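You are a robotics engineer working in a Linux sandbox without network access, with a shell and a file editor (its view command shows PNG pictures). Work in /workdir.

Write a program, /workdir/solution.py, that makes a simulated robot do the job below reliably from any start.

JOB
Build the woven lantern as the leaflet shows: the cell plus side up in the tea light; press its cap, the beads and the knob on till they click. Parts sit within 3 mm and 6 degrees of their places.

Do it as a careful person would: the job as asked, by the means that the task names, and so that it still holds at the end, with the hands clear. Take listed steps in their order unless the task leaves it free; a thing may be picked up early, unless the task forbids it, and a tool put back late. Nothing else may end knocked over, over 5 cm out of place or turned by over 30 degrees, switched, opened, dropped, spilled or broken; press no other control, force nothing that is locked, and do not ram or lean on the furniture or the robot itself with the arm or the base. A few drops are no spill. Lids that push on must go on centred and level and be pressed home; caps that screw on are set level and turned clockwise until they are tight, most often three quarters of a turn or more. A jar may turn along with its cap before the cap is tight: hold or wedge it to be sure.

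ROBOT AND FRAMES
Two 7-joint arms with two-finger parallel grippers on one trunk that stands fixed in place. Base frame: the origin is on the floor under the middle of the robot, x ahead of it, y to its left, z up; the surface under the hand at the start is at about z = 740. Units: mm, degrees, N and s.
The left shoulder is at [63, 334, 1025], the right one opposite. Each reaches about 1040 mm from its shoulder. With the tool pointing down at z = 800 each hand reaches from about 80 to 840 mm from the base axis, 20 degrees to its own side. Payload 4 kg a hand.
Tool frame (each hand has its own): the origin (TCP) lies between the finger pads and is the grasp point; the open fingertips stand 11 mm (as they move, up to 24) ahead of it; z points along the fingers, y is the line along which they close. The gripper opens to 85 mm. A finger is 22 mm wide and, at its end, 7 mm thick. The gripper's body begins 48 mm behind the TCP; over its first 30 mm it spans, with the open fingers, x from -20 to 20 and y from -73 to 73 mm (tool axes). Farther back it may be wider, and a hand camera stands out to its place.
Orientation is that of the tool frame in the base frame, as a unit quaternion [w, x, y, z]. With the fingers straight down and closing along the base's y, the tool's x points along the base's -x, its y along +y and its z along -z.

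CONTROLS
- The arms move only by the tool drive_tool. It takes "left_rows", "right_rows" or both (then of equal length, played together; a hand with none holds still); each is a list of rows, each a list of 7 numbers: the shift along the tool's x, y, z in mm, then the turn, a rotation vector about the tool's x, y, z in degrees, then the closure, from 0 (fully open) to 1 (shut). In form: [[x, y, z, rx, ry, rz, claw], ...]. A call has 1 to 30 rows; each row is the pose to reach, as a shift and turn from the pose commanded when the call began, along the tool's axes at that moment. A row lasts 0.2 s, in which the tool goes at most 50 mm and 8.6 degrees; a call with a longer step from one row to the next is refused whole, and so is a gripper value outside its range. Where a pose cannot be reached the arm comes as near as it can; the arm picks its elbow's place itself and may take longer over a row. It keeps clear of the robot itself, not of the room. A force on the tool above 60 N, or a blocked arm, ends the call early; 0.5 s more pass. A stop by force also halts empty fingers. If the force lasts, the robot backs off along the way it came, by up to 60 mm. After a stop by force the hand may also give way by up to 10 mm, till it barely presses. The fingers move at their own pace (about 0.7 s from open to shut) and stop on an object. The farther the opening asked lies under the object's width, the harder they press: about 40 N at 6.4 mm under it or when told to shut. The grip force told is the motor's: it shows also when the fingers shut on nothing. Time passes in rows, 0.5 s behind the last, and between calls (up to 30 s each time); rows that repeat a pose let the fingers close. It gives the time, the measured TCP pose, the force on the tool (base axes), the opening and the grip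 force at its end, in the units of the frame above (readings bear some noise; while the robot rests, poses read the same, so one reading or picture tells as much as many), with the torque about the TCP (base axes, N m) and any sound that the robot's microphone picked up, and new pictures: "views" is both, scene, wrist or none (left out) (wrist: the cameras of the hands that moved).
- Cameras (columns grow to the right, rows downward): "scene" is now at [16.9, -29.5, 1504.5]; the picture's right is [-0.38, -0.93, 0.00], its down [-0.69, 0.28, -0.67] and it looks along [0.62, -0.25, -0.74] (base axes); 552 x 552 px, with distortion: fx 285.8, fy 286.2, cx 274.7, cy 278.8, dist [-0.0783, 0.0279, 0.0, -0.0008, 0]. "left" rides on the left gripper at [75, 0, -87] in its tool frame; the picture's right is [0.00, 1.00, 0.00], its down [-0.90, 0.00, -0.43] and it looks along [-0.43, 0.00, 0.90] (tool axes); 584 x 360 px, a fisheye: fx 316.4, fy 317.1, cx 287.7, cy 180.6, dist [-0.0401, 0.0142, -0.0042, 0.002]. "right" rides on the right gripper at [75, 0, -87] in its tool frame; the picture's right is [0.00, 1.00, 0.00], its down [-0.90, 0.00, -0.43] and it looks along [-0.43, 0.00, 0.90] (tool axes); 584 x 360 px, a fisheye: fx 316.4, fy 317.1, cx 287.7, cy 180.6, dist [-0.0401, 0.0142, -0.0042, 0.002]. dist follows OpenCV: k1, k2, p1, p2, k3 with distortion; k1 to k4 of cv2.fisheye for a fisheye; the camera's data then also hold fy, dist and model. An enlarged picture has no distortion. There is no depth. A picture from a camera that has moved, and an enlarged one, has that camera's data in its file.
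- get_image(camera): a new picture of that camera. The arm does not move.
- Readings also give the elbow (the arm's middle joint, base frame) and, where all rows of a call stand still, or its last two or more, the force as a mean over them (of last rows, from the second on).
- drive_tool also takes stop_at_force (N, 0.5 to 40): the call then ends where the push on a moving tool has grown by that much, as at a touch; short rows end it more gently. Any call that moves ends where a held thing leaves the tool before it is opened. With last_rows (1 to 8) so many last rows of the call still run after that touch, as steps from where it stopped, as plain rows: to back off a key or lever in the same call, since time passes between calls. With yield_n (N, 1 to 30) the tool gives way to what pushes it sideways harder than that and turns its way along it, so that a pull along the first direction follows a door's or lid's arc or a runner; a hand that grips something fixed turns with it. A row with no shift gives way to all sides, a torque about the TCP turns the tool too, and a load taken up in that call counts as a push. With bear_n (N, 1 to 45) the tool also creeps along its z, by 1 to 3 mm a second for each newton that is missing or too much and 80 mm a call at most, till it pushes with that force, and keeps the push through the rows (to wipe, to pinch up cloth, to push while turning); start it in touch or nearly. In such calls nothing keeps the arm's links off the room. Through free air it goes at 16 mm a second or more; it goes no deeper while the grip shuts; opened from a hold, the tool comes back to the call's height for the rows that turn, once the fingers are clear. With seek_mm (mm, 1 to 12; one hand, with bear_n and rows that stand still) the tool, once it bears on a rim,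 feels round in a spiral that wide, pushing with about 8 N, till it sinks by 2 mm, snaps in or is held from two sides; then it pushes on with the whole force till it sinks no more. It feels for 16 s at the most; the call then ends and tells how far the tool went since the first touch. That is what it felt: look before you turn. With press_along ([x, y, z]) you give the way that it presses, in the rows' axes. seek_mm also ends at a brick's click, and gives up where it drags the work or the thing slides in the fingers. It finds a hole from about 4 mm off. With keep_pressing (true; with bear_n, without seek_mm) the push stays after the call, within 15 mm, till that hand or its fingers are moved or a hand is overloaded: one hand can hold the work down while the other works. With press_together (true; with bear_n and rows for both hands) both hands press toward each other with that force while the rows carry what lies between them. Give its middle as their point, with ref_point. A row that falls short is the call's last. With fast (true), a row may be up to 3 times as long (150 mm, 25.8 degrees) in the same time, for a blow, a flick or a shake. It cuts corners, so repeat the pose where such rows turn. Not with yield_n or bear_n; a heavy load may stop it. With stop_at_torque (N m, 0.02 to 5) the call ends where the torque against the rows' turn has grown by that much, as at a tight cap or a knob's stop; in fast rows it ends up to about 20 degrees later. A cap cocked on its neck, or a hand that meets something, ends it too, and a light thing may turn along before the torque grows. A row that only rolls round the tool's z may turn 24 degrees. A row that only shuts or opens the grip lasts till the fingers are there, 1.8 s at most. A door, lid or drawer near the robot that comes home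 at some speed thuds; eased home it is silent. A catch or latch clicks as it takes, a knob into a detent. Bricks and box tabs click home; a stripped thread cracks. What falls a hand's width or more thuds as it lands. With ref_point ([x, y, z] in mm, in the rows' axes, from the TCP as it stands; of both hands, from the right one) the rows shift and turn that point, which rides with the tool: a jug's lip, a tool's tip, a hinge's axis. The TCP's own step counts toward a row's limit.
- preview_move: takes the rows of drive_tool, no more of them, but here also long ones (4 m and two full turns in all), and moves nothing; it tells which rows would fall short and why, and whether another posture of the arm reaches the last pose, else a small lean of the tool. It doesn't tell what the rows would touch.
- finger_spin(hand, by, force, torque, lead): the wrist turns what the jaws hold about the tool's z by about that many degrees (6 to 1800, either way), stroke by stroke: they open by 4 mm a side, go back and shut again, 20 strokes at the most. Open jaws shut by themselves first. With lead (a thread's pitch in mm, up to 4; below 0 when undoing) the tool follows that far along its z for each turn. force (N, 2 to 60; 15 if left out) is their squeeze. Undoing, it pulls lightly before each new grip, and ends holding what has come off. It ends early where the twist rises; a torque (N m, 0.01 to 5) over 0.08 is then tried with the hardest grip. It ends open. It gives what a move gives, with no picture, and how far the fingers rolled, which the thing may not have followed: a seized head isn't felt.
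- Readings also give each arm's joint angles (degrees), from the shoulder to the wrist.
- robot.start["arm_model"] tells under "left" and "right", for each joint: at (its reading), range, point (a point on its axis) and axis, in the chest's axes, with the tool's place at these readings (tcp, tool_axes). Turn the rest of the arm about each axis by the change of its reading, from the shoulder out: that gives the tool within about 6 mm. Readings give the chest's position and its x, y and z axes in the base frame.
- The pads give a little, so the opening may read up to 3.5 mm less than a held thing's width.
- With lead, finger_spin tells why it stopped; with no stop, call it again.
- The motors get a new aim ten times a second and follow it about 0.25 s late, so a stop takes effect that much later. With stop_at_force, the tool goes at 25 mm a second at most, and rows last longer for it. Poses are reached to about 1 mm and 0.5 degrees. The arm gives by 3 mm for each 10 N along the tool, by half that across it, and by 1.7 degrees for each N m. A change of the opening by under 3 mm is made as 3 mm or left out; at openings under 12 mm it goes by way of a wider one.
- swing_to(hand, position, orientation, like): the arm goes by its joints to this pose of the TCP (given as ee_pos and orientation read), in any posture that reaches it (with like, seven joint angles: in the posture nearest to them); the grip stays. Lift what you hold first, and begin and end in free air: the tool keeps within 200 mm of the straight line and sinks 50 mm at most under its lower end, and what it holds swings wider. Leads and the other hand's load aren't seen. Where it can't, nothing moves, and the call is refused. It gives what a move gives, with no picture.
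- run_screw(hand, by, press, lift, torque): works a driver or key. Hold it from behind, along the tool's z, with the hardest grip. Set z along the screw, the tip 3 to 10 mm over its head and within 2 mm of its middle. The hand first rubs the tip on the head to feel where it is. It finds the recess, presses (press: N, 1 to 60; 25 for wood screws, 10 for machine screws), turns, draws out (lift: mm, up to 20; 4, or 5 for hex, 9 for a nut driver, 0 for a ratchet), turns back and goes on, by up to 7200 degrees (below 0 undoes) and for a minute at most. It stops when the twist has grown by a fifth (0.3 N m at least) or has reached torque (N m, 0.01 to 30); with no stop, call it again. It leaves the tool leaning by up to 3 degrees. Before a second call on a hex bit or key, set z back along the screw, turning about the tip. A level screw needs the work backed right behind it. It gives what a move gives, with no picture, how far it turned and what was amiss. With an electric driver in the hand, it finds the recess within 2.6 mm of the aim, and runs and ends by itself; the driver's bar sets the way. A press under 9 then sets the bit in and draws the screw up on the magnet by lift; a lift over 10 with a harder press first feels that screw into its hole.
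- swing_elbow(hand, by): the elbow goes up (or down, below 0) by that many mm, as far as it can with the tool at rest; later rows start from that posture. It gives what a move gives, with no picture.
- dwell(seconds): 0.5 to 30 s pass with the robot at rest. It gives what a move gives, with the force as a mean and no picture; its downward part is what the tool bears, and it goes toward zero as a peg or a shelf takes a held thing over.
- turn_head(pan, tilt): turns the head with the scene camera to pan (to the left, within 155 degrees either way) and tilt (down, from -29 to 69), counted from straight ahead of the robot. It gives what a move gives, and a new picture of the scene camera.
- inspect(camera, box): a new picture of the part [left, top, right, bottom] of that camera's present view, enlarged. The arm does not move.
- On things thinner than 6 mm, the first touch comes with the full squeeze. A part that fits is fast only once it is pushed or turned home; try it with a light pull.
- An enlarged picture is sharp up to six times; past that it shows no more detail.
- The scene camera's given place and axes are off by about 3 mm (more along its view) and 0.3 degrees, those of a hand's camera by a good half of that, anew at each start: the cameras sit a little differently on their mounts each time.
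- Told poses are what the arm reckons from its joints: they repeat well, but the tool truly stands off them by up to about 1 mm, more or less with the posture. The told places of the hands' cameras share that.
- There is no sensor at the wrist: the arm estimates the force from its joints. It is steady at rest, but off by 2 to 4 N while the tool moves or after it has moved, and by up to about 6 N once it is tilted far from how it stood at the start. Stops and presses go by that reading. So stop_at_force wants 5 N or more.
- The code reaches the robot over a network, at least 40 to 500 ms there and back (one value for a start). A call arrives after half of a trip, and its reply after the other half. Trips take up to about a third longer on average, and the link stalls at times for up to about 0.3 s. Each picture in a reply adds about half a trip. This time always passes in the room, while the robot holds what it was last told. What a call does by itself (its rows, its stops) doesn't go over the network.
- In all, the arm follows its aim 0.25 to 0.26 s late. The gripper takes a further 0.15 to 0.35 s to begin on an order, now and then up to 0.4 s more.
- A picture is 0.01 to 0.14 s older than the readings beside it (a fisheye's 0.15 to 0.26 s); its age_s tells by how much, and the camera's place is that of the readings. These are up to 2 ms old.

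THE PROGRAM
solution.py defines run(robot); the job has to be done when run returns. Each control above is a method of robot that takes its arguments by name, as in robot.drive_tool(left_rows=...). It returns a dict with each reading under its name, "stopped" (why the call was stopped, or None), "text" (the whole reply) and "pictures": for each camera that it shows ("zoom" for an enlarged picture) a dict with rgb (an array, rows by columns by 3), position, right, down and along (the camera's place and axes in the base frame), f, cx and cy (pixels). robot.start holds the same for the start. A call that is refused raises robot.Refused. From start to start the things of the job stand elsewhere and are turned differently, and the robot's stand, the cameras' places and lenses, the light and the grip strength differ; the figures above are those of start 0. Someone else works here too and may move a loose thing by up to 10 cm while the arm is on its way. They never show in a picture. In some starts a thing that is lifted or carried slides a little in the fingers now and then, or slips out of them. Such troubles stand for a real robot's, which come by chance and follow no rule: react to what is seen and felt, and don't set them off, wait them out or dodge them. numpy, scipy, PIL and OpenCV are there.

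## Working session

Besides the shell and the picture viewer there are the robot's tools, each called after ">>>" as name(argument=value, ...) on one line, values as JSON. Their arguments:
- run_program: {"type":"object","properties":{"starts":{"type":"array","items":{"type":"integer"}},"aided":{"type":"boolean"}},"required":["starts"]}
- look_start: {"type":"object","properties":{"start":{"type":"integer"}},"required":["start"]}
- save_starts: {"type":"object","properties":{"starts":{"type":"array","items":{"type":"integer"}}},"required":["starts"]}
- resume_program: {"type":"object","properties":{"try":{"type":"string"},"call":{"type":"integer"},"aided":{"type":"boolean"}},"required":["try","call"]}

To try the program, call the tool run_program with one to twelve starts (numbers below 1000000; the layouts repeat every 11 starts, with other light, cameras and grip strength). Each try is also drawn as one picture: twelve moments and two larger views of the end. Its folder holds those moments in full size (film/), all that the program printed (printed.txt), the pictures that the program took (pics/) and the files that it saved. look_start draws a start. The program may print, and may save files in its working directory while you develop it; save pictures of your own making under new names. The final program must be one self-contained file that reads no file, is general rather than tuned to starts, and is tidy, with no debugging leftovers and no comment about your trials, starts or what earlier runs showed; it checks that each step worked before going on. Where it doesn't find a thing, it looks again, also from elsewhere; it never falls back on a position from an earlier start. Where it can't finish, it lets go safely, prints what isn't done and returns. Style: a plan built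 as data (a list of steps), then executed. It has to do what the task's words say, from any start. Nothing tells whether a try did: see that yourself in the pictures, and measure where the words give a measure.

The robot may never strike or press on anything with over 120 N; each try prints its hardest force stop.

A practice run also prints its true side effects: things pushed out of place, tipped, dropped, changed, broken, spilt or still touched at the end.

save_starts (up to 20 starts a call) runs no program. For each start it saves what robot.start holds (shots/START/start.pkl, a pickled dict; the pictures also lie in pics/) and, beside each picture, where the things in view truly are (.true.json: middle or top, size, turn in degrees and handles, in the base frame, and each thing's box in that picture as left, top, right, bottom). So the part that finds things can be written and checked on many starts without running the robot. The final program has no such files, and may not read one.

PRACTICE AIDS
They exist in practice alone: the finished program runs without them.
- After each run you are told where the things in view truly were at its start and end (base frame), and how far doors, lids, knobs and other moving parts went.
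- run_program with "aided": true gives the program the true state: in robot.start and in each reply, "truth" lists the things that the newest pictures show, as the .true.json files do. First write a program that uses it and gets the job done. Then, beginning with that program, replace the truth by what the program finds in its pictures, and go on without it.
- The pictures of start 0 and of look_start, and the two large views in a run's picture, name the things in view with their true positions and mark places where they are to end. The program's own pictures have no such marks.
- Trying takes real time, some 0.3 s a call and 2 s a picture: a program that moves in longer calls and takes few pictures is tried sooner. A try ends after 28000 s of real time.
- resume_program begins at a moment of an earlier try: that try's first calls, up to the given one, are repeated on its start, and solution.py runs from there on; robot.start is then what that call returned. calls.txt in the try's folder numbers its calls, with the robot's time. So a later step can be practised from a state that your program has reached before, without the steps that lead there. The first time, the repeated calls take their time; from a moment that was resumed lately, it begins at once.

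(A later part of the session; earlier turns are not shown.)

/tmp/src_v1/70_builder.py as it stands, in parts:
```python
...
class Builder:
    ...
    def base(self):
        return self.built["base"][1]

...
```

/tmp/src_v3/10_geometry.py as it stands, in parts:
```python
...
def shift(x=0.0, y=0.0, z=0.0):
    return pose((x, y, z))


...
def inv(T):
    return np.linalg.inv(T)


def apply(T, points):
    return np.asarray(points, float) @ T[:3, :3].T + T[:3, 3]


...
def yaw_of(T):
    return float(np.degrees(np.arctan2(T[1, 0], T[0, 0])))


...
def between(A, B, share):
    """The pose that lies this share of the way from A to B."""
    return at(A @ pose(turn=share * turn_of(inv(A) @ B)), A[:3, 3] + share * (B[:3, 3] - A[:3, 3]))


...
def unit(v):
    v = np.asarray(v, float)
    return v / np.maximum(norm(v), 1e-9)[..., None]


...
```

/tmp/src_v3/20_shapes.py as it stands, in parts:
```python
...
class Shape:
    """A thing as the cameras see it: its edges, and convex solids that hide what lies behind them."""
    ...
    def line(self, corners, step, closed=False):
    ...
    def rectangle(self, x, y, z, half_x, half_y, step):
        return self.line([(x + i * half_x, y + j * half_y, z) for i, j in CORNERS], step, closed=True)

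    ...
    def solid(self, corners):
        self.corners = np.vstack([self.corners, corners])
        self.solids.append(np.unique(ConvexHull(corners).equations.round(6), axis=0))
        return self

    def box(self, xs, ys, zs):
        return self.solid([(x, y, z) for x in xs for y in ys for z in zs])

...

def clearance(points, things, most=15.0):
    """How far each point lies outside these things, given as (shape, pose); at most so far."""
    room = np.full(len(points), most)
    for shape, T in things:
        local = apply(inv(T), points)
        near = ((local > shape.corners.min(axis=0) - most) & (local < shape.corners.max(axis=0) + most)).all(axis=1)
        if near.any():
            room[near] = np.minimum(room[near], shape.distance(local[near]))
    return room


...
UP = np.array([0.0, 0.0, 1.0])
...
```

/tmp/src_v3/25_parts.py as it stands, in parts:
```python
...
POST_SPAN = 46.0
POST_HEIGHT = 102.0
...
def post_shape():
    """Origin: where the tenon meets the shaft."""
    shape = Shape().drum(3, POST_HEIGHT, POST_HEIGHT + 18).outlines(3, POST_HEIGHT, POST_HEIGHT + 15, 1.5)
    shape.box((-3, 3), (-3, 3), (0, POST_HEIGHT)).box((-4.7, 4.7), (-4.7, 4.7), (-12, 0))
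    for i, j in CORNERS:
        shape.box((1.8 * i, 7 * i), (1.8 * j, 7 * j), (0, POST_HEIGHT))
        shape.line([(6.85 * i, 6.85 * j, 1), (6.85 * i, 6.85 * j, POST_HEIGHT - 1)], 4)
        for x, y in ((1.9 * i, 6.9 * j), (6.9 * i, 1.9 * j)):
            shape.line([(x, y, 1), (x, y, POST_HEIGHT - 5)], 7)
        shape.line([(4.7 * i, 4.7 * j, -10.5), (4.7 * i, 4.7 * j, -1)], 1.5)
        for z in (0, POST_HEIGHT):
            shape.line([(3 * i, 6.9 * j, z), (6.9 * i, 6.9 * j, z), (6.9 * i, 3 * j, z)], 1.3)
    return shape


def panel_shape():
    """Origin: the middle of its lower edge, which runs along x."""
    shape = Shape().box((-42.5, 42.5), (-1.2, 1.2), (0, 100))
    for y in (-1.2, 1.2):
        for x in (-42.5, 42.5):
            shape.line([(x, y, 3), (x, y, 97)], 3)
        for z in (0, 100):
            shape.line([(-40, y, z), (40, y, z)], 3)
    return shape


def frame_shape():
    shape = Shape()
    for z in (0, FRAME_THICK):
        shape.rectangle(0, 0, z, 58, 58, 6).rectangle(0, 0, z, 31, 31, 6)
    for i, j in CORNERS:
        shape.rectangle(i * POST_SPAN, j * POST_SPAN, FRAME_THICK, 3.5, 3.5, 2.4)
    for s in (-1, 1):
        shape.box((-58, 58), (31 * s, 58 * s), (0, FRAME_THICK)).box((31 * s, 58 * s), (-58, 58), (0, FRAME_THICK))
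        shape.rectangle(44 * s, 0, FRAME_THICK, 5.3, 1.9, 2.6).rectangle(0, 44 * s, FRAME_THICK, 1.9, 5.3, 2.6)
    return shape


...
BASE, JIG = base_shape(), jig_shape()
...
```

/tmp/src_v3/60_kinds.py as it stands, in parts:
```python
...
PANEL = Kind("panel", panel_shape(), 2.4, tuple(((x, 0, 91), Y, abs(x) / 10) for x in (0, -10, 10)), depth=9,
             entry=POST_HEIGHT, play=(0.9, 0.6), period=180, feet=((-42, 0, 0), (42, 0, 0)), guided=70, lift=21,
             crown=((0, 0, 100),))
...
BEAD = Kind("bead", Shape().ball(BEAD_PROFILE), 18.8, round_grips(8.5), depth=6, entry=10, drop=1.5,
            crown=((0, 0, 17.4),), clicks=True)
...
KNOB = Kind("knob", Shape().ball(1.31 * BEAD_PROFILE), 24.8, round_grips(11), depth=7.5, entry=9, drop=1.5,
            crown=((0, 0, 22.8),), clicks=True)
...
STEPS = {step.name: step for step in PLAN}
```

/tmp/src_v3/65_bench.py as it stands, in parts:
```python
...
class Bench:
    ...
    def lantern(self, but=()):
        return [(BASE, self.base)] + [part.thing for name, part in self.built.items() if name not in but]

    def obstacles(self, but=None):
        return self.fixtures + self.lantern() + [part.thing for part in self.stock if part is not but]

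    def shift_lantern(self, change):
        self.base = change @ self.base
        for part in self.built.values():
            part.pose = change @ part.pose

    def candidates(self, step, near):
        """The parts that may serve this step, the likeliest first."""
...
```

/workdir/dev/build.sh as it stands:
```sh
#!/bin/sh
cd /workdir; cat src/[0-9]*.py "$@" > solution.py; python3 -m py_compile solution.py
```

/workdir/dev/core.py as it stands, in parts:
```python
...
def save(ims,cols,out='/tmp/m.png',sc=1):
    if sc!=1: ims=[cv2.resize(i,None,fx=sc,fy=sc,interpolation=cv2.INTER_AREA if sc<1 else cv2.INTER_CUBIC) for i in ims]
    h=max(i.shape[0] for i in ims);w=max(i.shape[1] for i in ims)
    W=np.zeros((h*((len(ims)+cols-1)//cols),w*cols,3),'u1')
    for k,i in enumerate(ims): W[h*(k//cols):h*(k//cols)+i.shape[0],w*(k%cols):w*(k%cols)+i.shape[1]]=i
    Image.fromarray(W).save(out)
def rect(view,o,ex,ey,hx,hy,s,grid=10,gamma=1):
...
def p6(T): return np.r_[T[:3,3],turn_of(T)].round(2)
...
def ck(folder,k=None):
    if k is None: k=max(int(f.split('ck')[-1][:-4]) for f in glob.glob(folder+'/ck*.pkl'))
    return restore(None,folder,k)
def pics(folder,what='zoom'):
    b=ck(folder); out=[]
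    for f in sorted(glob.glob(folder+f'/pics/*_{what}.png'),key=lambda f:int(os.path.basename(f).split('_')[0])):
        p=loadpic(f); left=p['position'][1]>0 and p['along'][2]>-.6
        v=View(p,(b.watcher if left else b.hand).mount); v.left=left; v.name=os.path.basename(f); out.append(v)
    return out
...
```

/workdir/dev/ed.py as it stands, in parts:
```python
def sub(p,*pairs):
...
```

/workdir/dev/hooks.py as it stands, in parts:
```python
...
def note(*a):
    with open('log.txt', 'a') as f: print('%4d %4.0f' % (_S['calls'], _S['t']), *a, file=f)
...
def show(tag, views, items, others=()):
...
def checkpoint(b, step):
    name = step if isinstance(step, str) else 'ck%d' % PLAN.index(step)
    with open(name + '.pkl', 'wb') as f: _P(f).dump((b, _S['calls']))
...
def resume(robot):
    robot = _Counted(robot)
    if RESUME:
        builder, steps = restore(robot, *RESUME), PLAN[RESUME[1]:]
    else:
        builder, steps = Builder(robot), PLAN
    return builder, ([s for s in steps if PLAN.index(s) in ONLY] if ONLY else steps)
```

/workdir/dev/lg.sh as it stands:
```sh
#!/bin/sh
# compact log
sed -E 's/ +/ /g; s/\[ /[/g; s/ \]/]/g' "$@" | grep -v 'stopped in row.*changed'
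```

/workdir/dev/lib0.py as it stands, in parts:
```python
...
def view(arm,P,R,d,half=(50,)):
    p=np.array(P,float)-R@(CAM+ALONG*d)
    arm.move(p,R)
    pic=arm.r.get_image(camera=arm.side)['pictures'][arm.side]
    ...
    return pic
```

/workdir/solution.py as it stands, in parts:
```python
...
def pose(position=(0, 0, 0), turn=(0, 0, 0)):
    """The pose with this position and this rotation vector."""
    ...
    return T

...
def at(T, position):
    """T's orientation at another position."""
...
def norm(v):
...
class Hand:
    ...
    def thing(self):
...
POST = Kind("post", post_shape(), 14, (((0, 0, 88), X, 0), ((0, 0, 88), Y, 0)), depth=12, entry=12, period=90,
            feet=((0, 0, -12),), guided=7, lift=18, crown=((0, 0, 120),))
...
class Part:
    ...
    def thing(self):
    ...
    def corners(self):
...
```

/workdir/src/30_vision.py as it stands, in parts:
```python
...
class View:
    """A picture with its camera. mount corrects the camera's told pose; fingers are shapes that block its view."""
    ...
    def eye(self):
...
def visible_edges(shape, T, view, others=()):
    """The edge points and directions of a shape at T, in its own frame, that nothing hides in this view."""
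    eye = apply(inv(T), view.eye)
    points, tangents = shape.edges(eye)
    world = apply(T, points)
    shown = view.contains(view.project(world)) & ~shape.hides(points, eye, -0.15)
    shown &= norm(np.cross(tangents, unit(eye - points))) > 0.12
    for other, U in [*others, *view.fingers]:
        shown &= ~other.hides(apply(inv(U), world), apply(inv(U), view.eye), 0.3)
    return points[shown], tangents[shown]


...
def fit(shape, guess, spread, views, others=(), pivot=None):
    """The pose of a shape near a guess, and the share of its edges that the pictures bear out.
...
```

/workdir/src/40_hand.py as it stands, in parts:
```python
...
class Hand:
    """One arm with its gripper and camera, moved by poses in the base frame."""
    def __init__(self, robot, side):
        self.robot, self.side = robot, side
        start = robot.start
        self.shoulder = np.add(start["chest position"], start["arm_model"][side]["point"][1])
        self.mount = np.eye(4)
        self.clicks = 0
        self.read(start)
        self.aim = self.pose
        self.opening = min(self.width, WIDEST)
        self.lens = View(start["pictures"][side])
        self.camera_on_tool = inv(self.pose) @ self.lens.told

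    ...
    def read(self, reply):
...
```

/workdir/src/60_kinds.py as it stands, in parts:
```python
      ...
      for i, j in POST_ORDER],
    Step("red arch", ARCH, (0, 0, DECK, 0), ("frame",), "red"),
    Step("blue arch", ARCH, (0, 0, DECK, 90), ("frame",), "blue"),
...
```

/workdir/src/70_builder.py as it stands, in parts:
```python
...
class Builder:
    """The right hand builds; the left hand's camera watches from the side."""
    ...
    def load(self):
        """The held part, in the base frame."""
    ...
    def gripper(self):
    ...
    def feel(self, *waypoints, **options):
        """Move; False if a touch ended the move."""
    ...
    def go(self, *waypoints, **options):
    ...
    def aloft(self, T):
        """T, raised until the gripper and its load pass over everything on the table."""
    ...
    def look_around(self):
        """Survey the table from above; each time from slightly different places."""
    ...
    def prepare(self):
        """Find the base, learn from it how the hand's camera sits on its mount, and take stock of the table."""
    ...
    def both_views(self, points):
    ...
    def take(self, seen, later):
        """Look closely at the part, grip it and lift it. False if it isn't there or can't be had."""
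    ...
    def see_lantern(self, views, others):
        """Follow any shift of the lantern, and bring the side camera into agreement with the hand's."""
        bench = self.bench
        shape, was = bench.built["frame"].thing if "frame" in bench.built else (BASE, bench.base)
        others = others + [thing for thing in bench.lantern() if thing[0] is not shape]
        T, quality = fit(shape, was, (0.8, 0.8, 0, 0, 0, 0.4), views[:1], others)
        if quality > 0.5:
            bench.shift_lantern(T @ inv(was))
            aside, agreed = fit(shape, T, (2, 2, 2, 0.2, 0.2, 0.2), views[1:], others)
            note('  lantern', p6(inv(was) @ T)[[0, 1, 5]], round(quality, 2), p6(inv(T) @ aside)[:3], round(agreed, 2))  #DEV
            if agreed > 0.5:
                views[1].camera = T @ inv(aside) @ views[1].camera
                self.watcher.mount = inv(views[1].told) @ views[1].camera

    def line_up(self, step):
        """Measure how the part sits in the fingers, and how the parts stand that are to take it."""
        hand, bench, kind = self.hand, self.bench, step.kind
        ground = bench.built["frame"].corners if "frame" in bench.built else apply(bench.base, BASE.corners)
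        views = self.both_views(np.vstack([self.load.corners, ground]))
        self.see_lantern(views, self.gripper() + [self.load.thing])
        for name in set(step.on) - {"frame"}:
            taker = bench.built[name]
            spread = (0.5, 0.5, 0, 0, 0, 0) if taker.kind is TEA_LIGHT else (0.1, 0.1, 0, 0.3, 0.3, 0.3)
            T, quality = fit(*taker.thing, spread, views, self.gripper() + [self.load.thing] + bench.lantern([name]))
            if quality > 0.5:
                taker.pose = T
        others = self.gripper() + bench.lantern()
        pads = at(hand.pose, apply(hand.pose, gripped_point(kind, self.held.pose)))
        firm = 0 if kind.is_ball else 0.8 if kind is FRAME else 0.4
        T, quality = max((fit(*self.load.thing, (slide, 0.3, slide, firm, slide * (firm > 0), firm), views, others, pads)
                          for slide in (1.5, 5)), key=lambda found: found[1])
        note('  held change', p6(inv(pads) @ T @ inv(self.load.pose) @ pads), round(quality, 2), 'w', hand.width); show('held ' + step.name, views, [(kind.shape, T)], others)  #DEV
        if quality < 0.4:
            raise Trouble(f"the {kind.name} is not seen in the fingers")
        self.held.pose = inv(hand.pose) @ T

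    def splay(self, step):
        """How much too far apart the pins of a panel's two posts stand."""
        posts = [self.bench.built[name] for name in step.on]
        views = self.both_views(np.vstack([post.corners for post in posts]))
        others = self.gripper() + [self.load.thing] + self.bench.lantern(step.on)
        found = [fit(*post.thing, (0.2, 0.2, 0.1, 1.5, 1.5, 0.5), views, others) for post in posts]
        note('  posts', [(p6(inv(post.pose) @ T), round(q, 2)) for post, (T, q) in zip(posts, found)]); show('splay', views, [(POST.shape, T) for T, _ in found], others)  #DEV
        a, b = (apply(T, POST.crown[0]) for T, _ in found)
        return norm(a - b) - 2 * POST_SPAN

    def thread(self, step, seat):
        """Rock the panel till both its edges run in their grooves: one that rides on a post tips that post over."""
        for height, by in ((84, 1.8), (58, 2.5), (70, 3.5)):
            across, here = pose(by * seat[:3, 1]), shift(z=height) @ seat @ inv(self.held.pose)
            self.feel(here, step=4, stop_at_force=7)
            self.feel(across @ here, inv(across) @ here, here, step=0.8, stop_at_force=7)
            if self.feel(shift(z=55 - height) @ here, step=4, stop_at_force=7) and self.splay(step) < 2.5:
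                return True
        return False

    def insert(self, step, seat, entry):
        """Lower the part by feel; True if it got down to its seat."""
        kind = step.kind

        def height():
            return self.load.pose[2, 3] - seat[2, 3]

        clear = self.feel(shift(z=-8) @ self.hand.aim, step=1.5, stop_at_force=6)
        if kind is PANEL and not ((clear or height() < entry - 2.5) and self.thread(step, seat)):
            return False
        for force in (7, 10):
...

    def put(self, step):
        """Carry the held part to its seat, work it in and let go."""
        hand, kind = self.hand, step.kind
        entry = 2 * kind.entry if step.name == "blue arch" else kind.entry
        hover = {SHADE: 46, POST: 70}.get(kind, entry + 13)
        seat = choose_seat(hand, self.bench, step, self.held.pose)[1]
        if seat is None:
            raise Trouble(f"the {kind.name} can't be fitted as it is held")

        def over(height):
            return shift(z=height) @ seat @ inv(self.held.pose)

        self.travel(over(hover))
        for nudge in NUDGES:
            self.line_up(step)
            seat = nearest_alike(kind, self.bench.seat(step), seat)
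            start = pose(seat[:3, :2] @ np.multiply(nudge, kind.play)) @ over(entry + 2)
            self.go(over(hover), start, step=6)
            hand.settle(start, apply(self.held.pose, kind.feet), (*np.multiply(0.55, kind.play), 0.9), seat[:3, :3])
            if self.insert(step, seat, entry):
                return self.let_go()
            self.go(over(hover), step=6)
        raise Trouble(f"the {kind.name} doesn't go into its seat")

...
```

View /tmp/m.png

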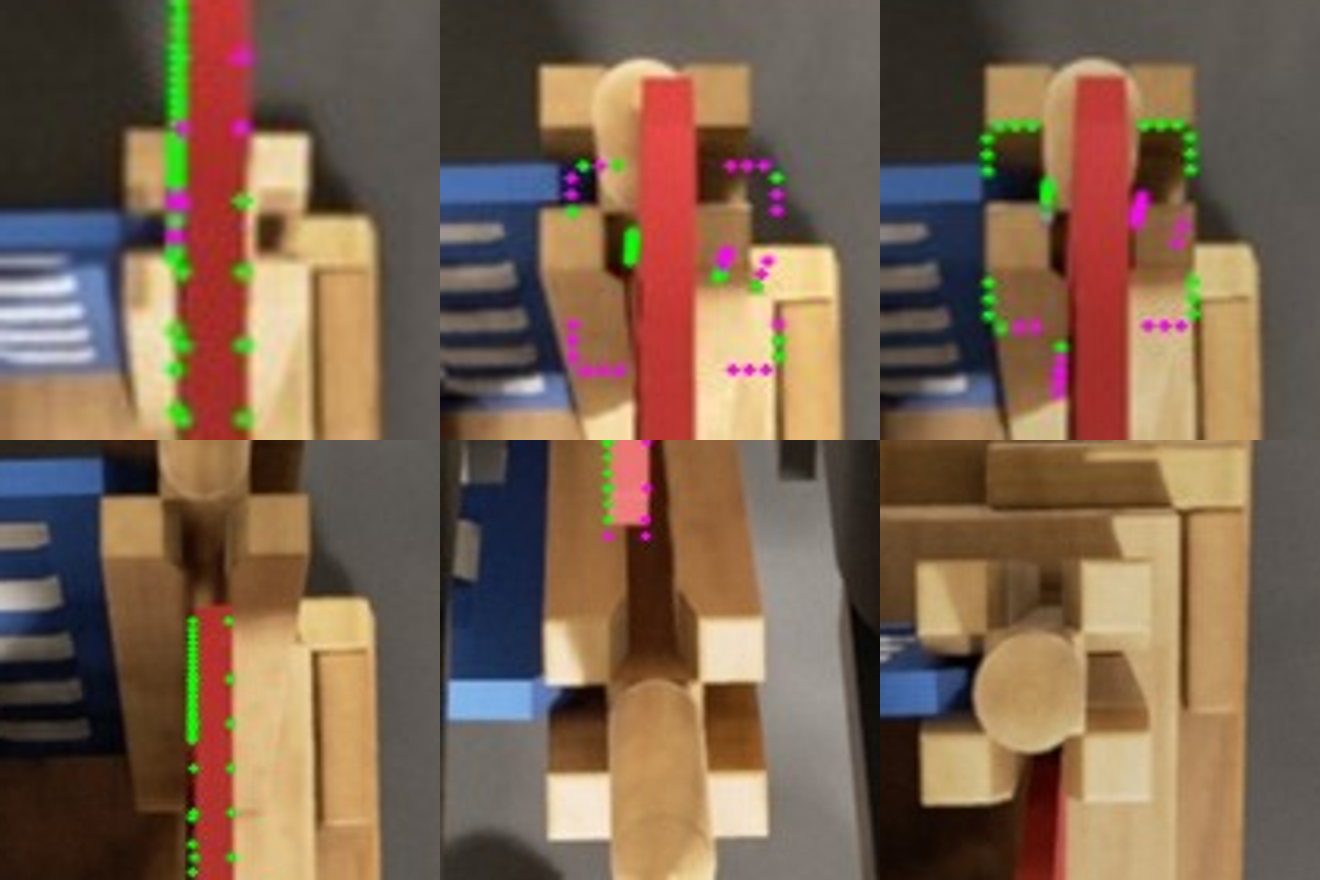

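```bash
cd /workdir && ls runs/025_start24/pics | grep -c true; cat > dev/x_wedge.py <<'EOF'
RESUME = ('/workdir/runs/020_start24', 11)
ONLY = [11]
def _truth(self, tag):
    r = self.hand.robot.get_image(camera='left')
    t = r['truth']; t = t['things'] if isinstance(t, dict) else t
    note('   TRUTH', tag, [(x['centre'], x['yaw'], x['tilt']) for x in t if 'red woven' in x['name'] or 'post' in x['name'] if x['centre'][0] < 600], 'est', apply(self.load.pose, (0, 0, 50)), yaw_of(self.load.pose))
def _thread(self, step, seat):
    for h in (115, 114, 113, 95, 55):
        ok = self.feel(shift(z=h) @ seat @ inv(self.held.pose), step=4, stop_at_force=7)
        _truth(self, h)
    raise SystemExit
Builder.thread = _thread
EOF
dev/build.sh dev/hooks.py dev/x_wedge.py
```

```text
0
```

>>> resume_program(try="020_start24", call=330, aided=true)

```text
start 24: the program ran to its end; ended at 576 s after 29 calls; force stops 0; side effects: ln panel2 is still touched; picture: runs/026_start24/film.png
truly, at the start (base frame, mm): tea light body middle [484.0, -156.0, 747.0], turned 40.0 degrees; coin cell middle [520.0, -227.0, 756.0], turned -90.0 degrees; paper shade middle [427.0, -374.0, 775.0], turned 24.0 degrees; grooved post middle [718.0, -140.0, 812.0], turned -90.0 degrees; grooved post middle [772.0, -140.0, 812.0], turned -90.0 degrees; grooved post middle [718.0, -194.0, 812.0], turned -90.0 degrees; grooved post middle [772.0, -194.0, 812.0], turned -90.0 degrees; red woven panel middle [617.0, -627.0, 795.0], turned -90.0 degrees; blue woven panel middle [663.0, -627.0, 795.0], turned -90.0 degrees; red woven panel middle [755.0, -627.0, 795.0], turned -90.0 degrees; blue woven panel middle [709.0, -627.0, 795.0], turned -90.0 degrees; top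 frame middle [777.0, -397.0, 744.0], turned -87.0 degrees; red card arch middle [525.0, -627.0, 774.0], turned -90.0 degrees; blue card arch middle [571.0, -627.0, 778.0], turned -90.0 degrees; flame cap middle [643.0, -211.0, 755.0], turned 73.0 degrees; gold bead middle [466.0, -277.0, 749.0], turned -25.0 degrees
truly, at the end (base frame, mm): paper shade middle [626.0, -417.0, 801.0], turned 27.0 degrees; grooved post middle [581.0, -466.0, 820.0], turned -90.0 degrees; grooved post middle [580.0, -371.0, 820.0], turned -88.0 degrees; grooved post middle [672.0, -465.0, 820.0], turned -90.0 degrees; grooved post middle [672.0, -372.0, 820.0], turned -90.0 degrees; red woven panel middle [672.0, -418.0, 816.0], turned -90.0 degrees; blue woven panel middle [627.0, -465.0, 816.0], turned 1.0 degrees; red woven panel middle [581.0, -420.0, 870.0], turned -90.0 degrees; blue woven panel middle [627.0, -371.0, 816.0], turned 0.0 degrees; top frame middle [777.0, -397.0, 744.0], turned -87.0 degrees; red card arch middle [525.0, -627.0, 774.0], turned -90.0 degrees; blue card arch middle [571.0, -627.0, 778.0], turned -90.0 degrees; flame cap middle [626.0, -418.0, 791.0], turned 103.0 degrees; gold bead middle [466.0, -277.0, 749.0], turned -25.0 degrees; gold bead middle [592.0, -279.0, 749.0], turned 78.0 degrees; gold bead middle [502.0, -331.0, 749.0], turned 27.0 degrees
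```

```bash
cd /workdir && dev/lg.sh runs/026_start24/log.txt | cut -c1-220 | sed 's/\.0\b//g'; dev/lg.sh runs/020_start24/log.txt | grep -E 'calib|lantern|STEP' | cut -c1-100 | sed -n '1,8p;20,50p'
```

```text
 330 0 STEP near panel
 330 0 hold [756.9 -628.9 744.42 0. 0. 90.] yaw 90 tilt 30 cost 13.7 [0. 0. 91.]
 335 544 look [753.83 -628.04 744. -0.57 -0.49 90.16] 0.79
 338 550 gripped 2.3 28.7 [0.6 -0.4 1.1]
 341 556 > right hand out of reach, approached as far as the arm can: row 1
 341 556 elbow [20.4 33. 21.2 76.8 19.6 73.7 -97.7]
 344 558 held change [-0.55 0.06 -1.31 0.26 -0.78 -0.38] 0.9 w 2.3
 351 568 TRUTH 115 [([580, -464, 820], -90, 0), ([580, -371, 820], -90, 0), ([580, -420, 931], -90, 1)] est [579.26 -418.65 930.85] 90.23559684098778
 353 570 TRUTH 114 [([580, -465, 820], -90, 1), ([580, -371, 820], -90, 0), ([581, -420, 929], -90, 1)] est [580.38 -418.19 928.43] 90.24408353906226
 355 571 TRUTH 113 [([580, -465, 820], -90, 1), ([580, -371, 820], -90, 0), ([581, -419, 929], -90, 1)] est [580.38 -418.09 928.43] 90.24408353906226
 357 573 TRUTH 95 [([580, -465, 820], -90, 1), ([580, -371, 820], -90, 1), ([581, -420, 911], -90, 1)] est [580.17 -418.15 910.05] 90.3220620420047
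 359 576 TRUTH 55 [([581, -466, 820], -90, 2), ([580, -371, 820], -88, 0), ([581, -420, 870], -90, 1)] est [580.1 -418.92 869.97] 90.17354984354854
 39 63 calib view [623.49 -419.82 764.74 0.02 0.08 0.24] 0.96
 39 63 calib view [626.92 -418.87 764.85 -0.15 0.08 0.3] 0.99
 39 63 calib view [622.38 -416.06 764.42 0.02 -0.03 0.21] 0.95
 39 63 calib view [623.41 -419.99 764.08 -0.04 0.04 0.26] 1.0
 39 63 calibrated [-1.9 -0.01 -1.3 0.2 -0.08 0.03 0.7 1.28 -0.04 0.21]
 39 63 STEP tea light
 54 98 lantern [0.04 -0.07 0.02] 0.86 [-3.18 -1.99 0.22] 0.96
 60 105 STEP cell
 236 380 lantern [0.67 -0.93 0.07] 0.85 [-0.36 0.21 -0.22] 1.0
 244 393 STEP near left post
 257 413 lantern [0.18 0.28 0.06] 0.72 [-0.09 0.36 0.26] 0.93
 264 425 STEP far panel
 278 446 lantern [0.1 -0.83 -0.05] 0.73 [-0.32 0.58 -0.28] 0.98
 286 462 STEP right panel
 307 497 STEP left panel
 320 517 lantern [0.33 0.83 0.01] 0.71 [-0.67 -0.48 0.35] 0.95
 330 535 STEP near panel
```

```bash
cd /workdir && cat > /tmp/a.py <<'EOF'
exec(open('/workdir/dev/core.py').read())
F='/workdir/runs/025_start24'
P=pics(F); b=ck(F,11)
# frontal view of a held panel (left panel at hover), to read the chamfers; and a post's top
pairs=[(P[i-1],P[i]) for i in range(1,len(P)) if P[i].left and not P[i-1].left and P[i].eye[1]>0]
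print([(a.name,c.name) for a,c in pairs])
seat=b.bench.seat(STEPS['left panel']); ims=[]
for a,c in pairs:
    T,q=fit(PANEL.shape,shift(z=115)@seat,(2,2,2,.5,1.5,.5),[a,c])
    if q>.55:
        print(a.name,q,p6(T))
        R=T[:3,:3]
        for x,z in ((-40,3),(40,3),(-40,97),(40,97)):
            ims.append(rect(c,apply(T,(x,1.2,z)),R[:,0],R[:,2],10,10,16,2))
        U=b.bench.built['near left post'].pose
        ims.append(rect(c,apply(U,(0,7,98)),U[:3,0],U[:3,2],10,10,16,2))
        ims.append(rect(c,apply(U,(0,0,112)),unit(np.cross(UP,c.eye-U[:3,3])),U[:3,2],10,10,16,2))
        break
save(ims,3)
EOF
python3 /tmp/a.py
```

```text
[('318_zoom.png', '319_zoom.png'), ('342_zoom.png', '343_zoom.png'), ('356_zoom.png', '357_zoom.png'), ('378_zoom.png', '379_zoom.png'), ('392_zoom.png', '393_zoom.png'), ('410_zoom.png', '411_zoom.png'), ('424_zoom.png', '425_zoom.png'), ('444_zoom.png', '445_zoom.png'), ('451_zoom.png', '452_zoom.png'), ('459_zoom.png', '460_zoom.png'), ('466_zoom.png', '467_zoom.png')]
392_zoom.png 0.8328530259365994 [ 627.42 -371.72  880.69   -0.46   -0.08   -0.55]
```

View /tmp/m.png

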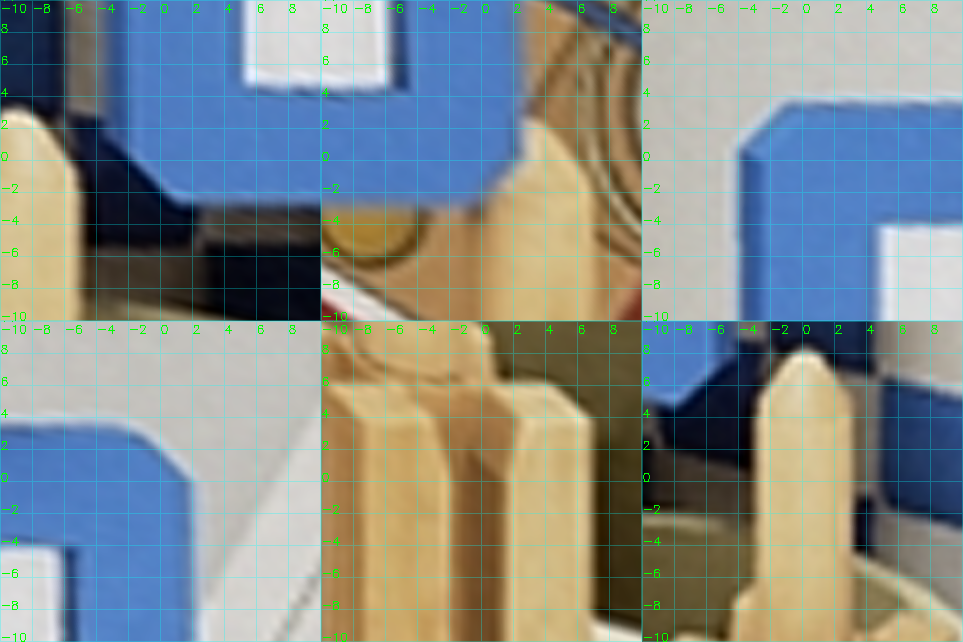

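```bash
cd /workdir && cat > /tmp/e.py <<'EOF'
import sys; sys.path.insert(0,'/workdir/dev')
from ed import sub
sub('src/20_shapes.py','''def clearance(points''','''class Assembly:
    """Several things, given as (shape, pose), that are seen as one shape."""

    def __init__(self, things):
        self.things = things

    def edges(self, eye):
        found = [(T, *shape.edges(apply(inv(T), eye))) for shape, T in self.things]
        return (np.vstack([apply(T, points) for T, points, _ in found]),
                np.vstack([tangents @ T[:3, :3].T for T, _, tangents in found]))

    def hides(self, points, eye, margin):
        return np.any([shape.hides(apply(inv(T), points), apply(inv(T), eye), margin) for shape, T in self.things], axis=0)


def clearance(points''')
sub('src/30_vision.py','''    for other, U in [*others, *view.fingers]:
        shown &= ~other.hides(apply(inv(U), world), apply(inv(U), view.eye), 0.3)
''','''    shown &= ~Assembly([*others, *view.fingers]).hides(world, view.eye, 0.3)
''')
sub('src/25_parts.py',
('    shape = Shape().box((-42.5, 42.5), (-1.2, 1.2), (0, 100))','def frame_shape'),
'''    half = [(39.2, 0), (42.4, 3.2), (42.4, 96.8), (39.2, 100)]
    outline = half + [(-x, z) for x, z in half[::-1]]
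    shape = Shape().solid([(x, y, z) for x, z in outline for y in (-1.2, 1.2)])
    for y in (-1.2, 1.2):
        shape.line([(x, y, z) for x, z in outline], 3, closed=True)
    for x, z in outline:
        shape.line([(x, -0.8, z), (x, 0.8, z)], 0.4)
    return shape


''',
'''        for z in (0, POST_HEIGHT):
            shape.line([(3 * i, 6.9 * j, z), (6.9 * i, 6.9 * j, z), (6.9 * i, 3 * j, z)], 1.3)
''','''        shape.line([(2 * i, 6.9 * j, 0), (6.9 * i, 6.9 * j, 0), (6.9 * i, 2 * j, 0)], 1.6)
        shape.rectangle(4.95 * i, 4.95 * j, POST_HEIGHT, 2, 2, 1.3)
''')
sub('src/65_bench.py','''    def obstacles(self''','''    def landmarks(self):
        """The parts that show best where the lantern is."""
        if "frame" in self.built:
            return [self.built["frame"].thing]
        return [(BASE, self.base)] + [(POST.shape, self.seat(STEPS[name]))
                                      for name, part in self.built.items() if part.kind is POST]

    def obstacles(self''')
sub('src/70_builder.py',
('        shape, was = bench.built["frame"].thing','    def line_up'),
'''        marks = bench.landmarks()
        others = others + [thing for thing in bench.lantern() if thing[0] not in dict(marks)]
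        middle = bench.base @ shift(z=POST_HEIGHT * (len(bench.built) > 5))
        change, quality = fit(Assembly(marks), np.eye(4), (0.8, 0.8, 0, 0, 0, 0.4), views[:1], others, middle)
        if quality > 0.42:
            bench.shift_lantern(change)
        error, agreed = fit(Assembly(bench.landmarks()), np.eye(4), (2, 2, 2, 0.15, 0.15, 0.15), views[1:], others, middle)
        note('  lantern', p6(inv(middle) @ change @ middle)[[0, 1, 5]], round(quality, 2), p6(inv(middle) @ error @ middle), round(agreed, 2))  #DEV
        if agreed > 0.42:
            views[1].camera = inv(error) @ views[1].camera
            self.watcher.mount = inv(views[1].told) @ views[1].camera
        show('lantern', views, bench.landmarks(), others)  #DEV

''',
('    def splay(self, step):','    def put(self'),
'''    def splay(self, step):
        """By how much a panel's two posts lean apart, as they do if one of its edges has missed its groove."""
        posts = [self.bench.built[name] for name in step.on]
        views = self.both_views(np.vstack([post.corners for post in posts]))
        others = self.gripper() + [self.load.thing] + self.bench.lantern(step.on)
        found = [fit(*post.thing, (0.2, 0.2, 0.1, 0.3, 2, 0.5), views, others, at(self.load.pose, post.pose[:3, 3]))
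                 for post in posts]
        a, b = (apply(T, POST.crown[0]) for T, _ in found)
        note('  splay', round(norm(a - b) - 2 * POST_SPAN, 1), [(p6(inv(post.pose) @ T)[3:], round(q, 2)) for post, (T, q) in zip(posts, found)]); show('splay', views, [(POST.shape, T) for T, _ in found], others)  #DEV
        return norm(a - b) - 2 * POST_SPAN

    def insert(self, step, seat, entry):
        """Lower the part by feel; True if it got down to its seat."""
        kind = step.kind

        def height():
            return self.load.pose[2, 3] - seat[2, 3]

        clear = self.feel(shift(z=-8) @ self.hand.aim, step=1.5, stop_at_force=6)
        if kind is PANEL and (clear or height() < entry - 2.5):
            self.feel(shift(z=24 - height()) @ self.hand.aim, step=4, stop_at_force=7)
            if self.splay(step) > 6:
                return False
        for force in (7, 10):
            if (clear or height() < entry - 2.5) and height() > kind.drop + 0.4 * (force - 6):
                clear = self.feel(shift(z=kind.drop - height() - 4) @ self.hand.aim, step=2, stop_at_force=force)
        note('  down', p6(inv(seat) @ self.load.pose), self.hand.force)  #DEV
        return height() < kind.drop + kind.guided

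''')
EOF
python3 /tmp/e.py; cat > dev/x_wedge.py <<'EOF'
RESUME = ('/workdir/runs/020_start24', 8)
ONLY = [8, 9, 10, 11, 12]
def _truth(self, step):
    r = self.hand.robot.get_image(camera='left')
    t = r['truth']; t = t['things'] if isinstance(t, dict) else t
    est = self.load.corners.mean(axis=0)
    x = min(t, key=lambda x: norm(np.array(x['centre']) - est))
    posts = np.mean([x['centre'] for x in t if 'post' in x['name']], axis=0)
    note('   TRUTH', x['name'], (np.array(x['centre']) - posts)[:2], x['yaw'], x['tilt'], 'est', (est - self.bench.base[:3, 3])[:2], yaw_of(self.load.pose))
def _line(self, step):
    _line0(self, step); _truth(self, step)
_line0, Builder.line_up = Builder.line_up, _line
EOF
dev/build.sh dev/hooks.py dev/x_wedge.py; python3 dev/undef.py solution.py | grep -v unused
```

```text
(no output)
```

>>> resume_program(try="020_start24", call=264, aided=true)

```text
start 24: the program ran to its end; ended at 616 s after 120 calls; force stops 0; side effects: none; picture: runs/027_start24/film.png
truly, at the start (base frame, mm): tea light body middle [484.0, -156.0, 747.0], turned 40.0 degrees; coin cell middle [520.0, -227.0, 756.0], turned -90.0 degrees; paper shade middle [427.0, -374.0, 775.0], turned 24.0 degrees; grooved post middle [718.0, -140.0, 812.0], turned -90.0 degrees; grooved post middle [772.0, -140.0, 812.0], turned -90.0 degrees; grooved post middle [718.0, -194.0, 812.0], turned -90.0 degrees; grooved post middle [772.0, -194.0, 812.0], turned -90.0 degrees; red woven panel middle [617.0, -627.0, 795.0], turned -90.0 degrees; blue woven panel middle [663.0, -627.0, 795.0], turned -90.0 degrees; red woven panel middle [755.0, -627.0, 795.0], turned -90.0 degrees; blue woven panel middle [709.0, -627.0, 795.0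], turned -90.0 degrees; top frame middle [777.0, -397.0, 744.0], turned -87.0 degrees; red card arch middle [525.0, -627.0, 774.0], turned -90.0 degrees; blue card arch middle [571.0, -627.0, 778.0], turned -90.0 degrees; flame cap middle [643.0, -211.0, 755.0], turned 73.0 degrees; gold bead middle [466.0, -277.0, 749.0], turned -25.0 degrees
truly, at the end (base frame, mm): paper shade middle [626.0, -417.0, 801.0], turned 27.0 degrees; grooved post middle [580.0, -464.0, 820.0], turned -90.0 degrees; grooved post middle [580.0, -371.0, 820.0], turned -90.0 degrees; grooved post middle [672.0, -464.0, 820.0], turned -90.0 degrees; grooved post middle [672.0, -372.0, 820.0], turned -90.0 degrees; red woven panel middle [672.0, -418.0, 816.0], turned -91.0 degrees; blue woven panel middle [626.0, -464.0, 816.0], turned 0.0 degrees; red woven panel middle [580.0, -418.0, 816.0], turned -90.0 degrees; blue woven panel middle [627.0, -371.0, 816.0], turned 0.0 degrees; top frame middle [626.0, -417.0, 872.0], turned -90.0 degrees; red card arch middle [525.0, -627.0, 774.0], turned -90.0 degrees; blue card arch middle [571.0, -627.0, 778.0], turned -90.0 degrees; flame cap middle [626.0, -417.0, 791.0], turned 103.0 degrees; gold bead middle [466.0, -277.0, 749.0], turned -25.0 degrees; gold bead middle [592.0, -279.0, 749.0], turned 78.0 degrees; gold bead middle [502.0, -331.0, 749.0], turned 27.0 degrees
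```

```bash
cd /workdir; dev/lg.sh runs/027_start24/log.txt | grep -E 'STEP|lantern|TRUTH|splay|down|held' | sed 's/array//g' | cut -c1-150
```

```text
 264 0 STEP far panel
 279 450 lantern [-0.1 -0.36 -0.42] 0.76 [-0.13 0.18 -0.56 -0.03 0. -0.16] 0.78
 279 450 held change [1.18 0.15 0.04 0.06 -0.41 -0.29] 0.91 w 2.3
 280 450 TRUTH red woven panel [47. 0.5] -90.0 0 est [46.8 0.22] 90.67760531458175
 286 461 splay -0.5 [(([-0.11, 0.2 , 0.05]), 0.67), (([-0.27, -0.06, 0.03]), 0.72)]
 287 466 down [0.34 0.07 0.27 0.18 -0.33 0.03] [-0.6 -0.9 0.5]
 291 469 STEP right panel
 304 489 lantern [-0.11 0.9 0.11] 0.77 [-0.31 -0.36 0.42 -0.04 0. -0.03] 0.77
 304 489 held change [0.55 -0.2 0.26 0.23 -0. -0.15] 0.94 w 2.3
 305 489 TRUTH blue woven panel [1. -46.5] 0.0 0 est [1.11 -46.89] -179.5018385640444
 310 498 splay 0.1 [(([0.16, -0.11, 0.]), 0.68), (([0.02, -0.29, 0.05]), 0.73)]
 311 503 down [0.39 0.23 -0.32 0.03 0.03 0.23] [-0.2 0.4 2.7]
 315 507 STEP left panel
 328 527 lantern [0.61 -0.3 0.06] 0.74 [-0.36 -0.47 -0.38 -0. 0.05 -0.14] 0.79
 328 527 held change [0.43 -0.29 -0.27 0.18 -0.04 -0.07] 0.93 w 2.3
 329 527 TRUTH blue woven panel [1. 46.75] -1.0 0 est [0.4 46.77] 179.3153953442574
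 334 537 splay 2.9 [(([0.02, 1.43, -0.06]), 0.61), (([0.08, 0.09, 0.01]), 0.61)]
 335 542 down [-0.16 0.04 0.17 -0.12 -0.11 0.14] [-3. 0.1 4.9]
 339 545 STEP near panel
 353 566 lantern [-0.8 -0.7 0.] 0.73 [0.68 0.97 0.19 -0.02 -0.02 -0.07] 0.83
 353 566 held change [0.45 0.08 -0.29 0.17 -0.61 -0.16] 0.85 w 2.3
 354 566 TRUTH red woven panel [-44. 1.75] -90.0 0 est [-44.1 0.92] 90.40376228000989
 359 576 splay -0.3 [(([0.13, 0.12, 0.07]), 0.58), (([-0.49, -0.23, -0.05]), 0.71)]
 360 581 down [0.1 -0.05 0.31 0.23 -0.2 0.01] [0.3 -0.7 2.]
 364 584 STEP frame
 375 603 lantern [0.6 0.36 -0.08] 0.82 [-0.04 -0.92 -0.36 0.04 0.04 0.05] 0.75
 375 603 held change [-0.41 -0.1 -0.13 0.23 0.03 -0.08] 0.93 w 26.7
 376 603 TRUTH top frame [0. 0.75] -90.0 0 est [-0.4 0.29] 0.2795899546973436
 379 611 down [0.82 0.23 -0.07 0.12 -0.02 0.26] [-1.5 -0.8 7.5]
```

```bash
cd /workdir
cat > dev/x_drop.py <<'EOF'
import json as _js
_NAMES = {'tea light': 'tea light body', 'cell': 'coin cell', 'cap': 'flame cap', 'shade': 'shade', 'post': 'post', 'panel': 'woven panel', 'frame': 'frame', 'bead': 'bead', 'arch': 'card arch', 'knob': 'knob'}
def _things(r):
    t = r['truth']; return t['things'] if isinstance(t, dict) else t
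def run(robot):
    b, _ = resume(robot); hand = b.hand
    rnd = np.random.default_rng(int(abs(hand.pose[:3, 3]).sum() * 10))
    b.prepare()
    seen = {}
    pic0 = Hand.picture
    def picture(self):
        r = self.robot.get_image(camera=self.side)
        for x in _things(r): seen[x['name'], tuple(x['centre'])] = x
        return View(r['pictures'][self.side], self.mount)
    Hand.picture = picture
    for name in ('cell', 'bead on the far right post', 'knob', 'tea light', 'cap', 'red arch', 'far right post', 'right panel', 'near left post', 'shade', 'blue arch', 'far panel', 'frame'):
        step = STEPS[name]; note('STEP', name)
        try:
            ok = False
            for part in b.bench.candidates(step, hand.shoulder)[:2]:
                if ok := b.take(part, lambda _: 0): break
            if not ok: note('not taken'); continue
            b.go(b.aloft(hand.aim))
            if step.kind in (BEAD, KNOB): b.go(shift(z=30) @ hand.aim)
            goal = b.aloft(at(hand.aim, (*apply(b.bench.base, step.place[:3])[:2], hand.aim[2, 3])))
            n = int(norm(goal[:3, 3] - hand.aim[:3, 3]) / 35) + 1; k = rnd.integers(-1, max(n - 2, 0))
            rows = [[*map(float, (inv(hand.aim) @ between(hand.aim, goal, max(0, min(i, n)) / n))[:3, 3]), 0, 0, 0, 1 - (hand.opening if i < k else min(85, step.kind.width + 6)) / 85] for i in range(-1, n + 3)]
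            b.lost = b.load; P0 = b.lost.corners.mean(axis=0)
            hand.opening = step.kind.width + 6
            hand.read(hand.robot.drive_tool(right_rows=rows)); hand.aim = hand.pose
            b.lost.pose = between(b.lost.pose, b.load.pose, min(1, (k + 2.5) / n)); b.held = None
            seen.clear(); b.look_around()
            tag = 'drop_' + name.replace(' ', '_')
            checkpoint(b, tag); _js.dump(list(seen.values()), open(tag + '.json', 'w'))
            P = b.lost.corners.mean(axis=0)
            c = sorted((x for x in seen.values() if (step.colour + ' ' + _NAMES[step.kind.name]).strip() in x['name']), key=lambda x: norm(np.array(x['centre'][:2]) - P[:2]) + 300 * (x['tilt'] == 0 and step.kind in (POST, PANEL, BEAD)))
            note('DROP', name, P.round(), [(x['centre'], x['yaw'], x['tilt'], x['foot_top_z']) for x in c[:1]])
        except Trouble as t: note('TROUBLE', t); b.held = None
EOF
dev/build.sh dev/hooks.py dev/x_drop.py
```

```text
(no output)
```

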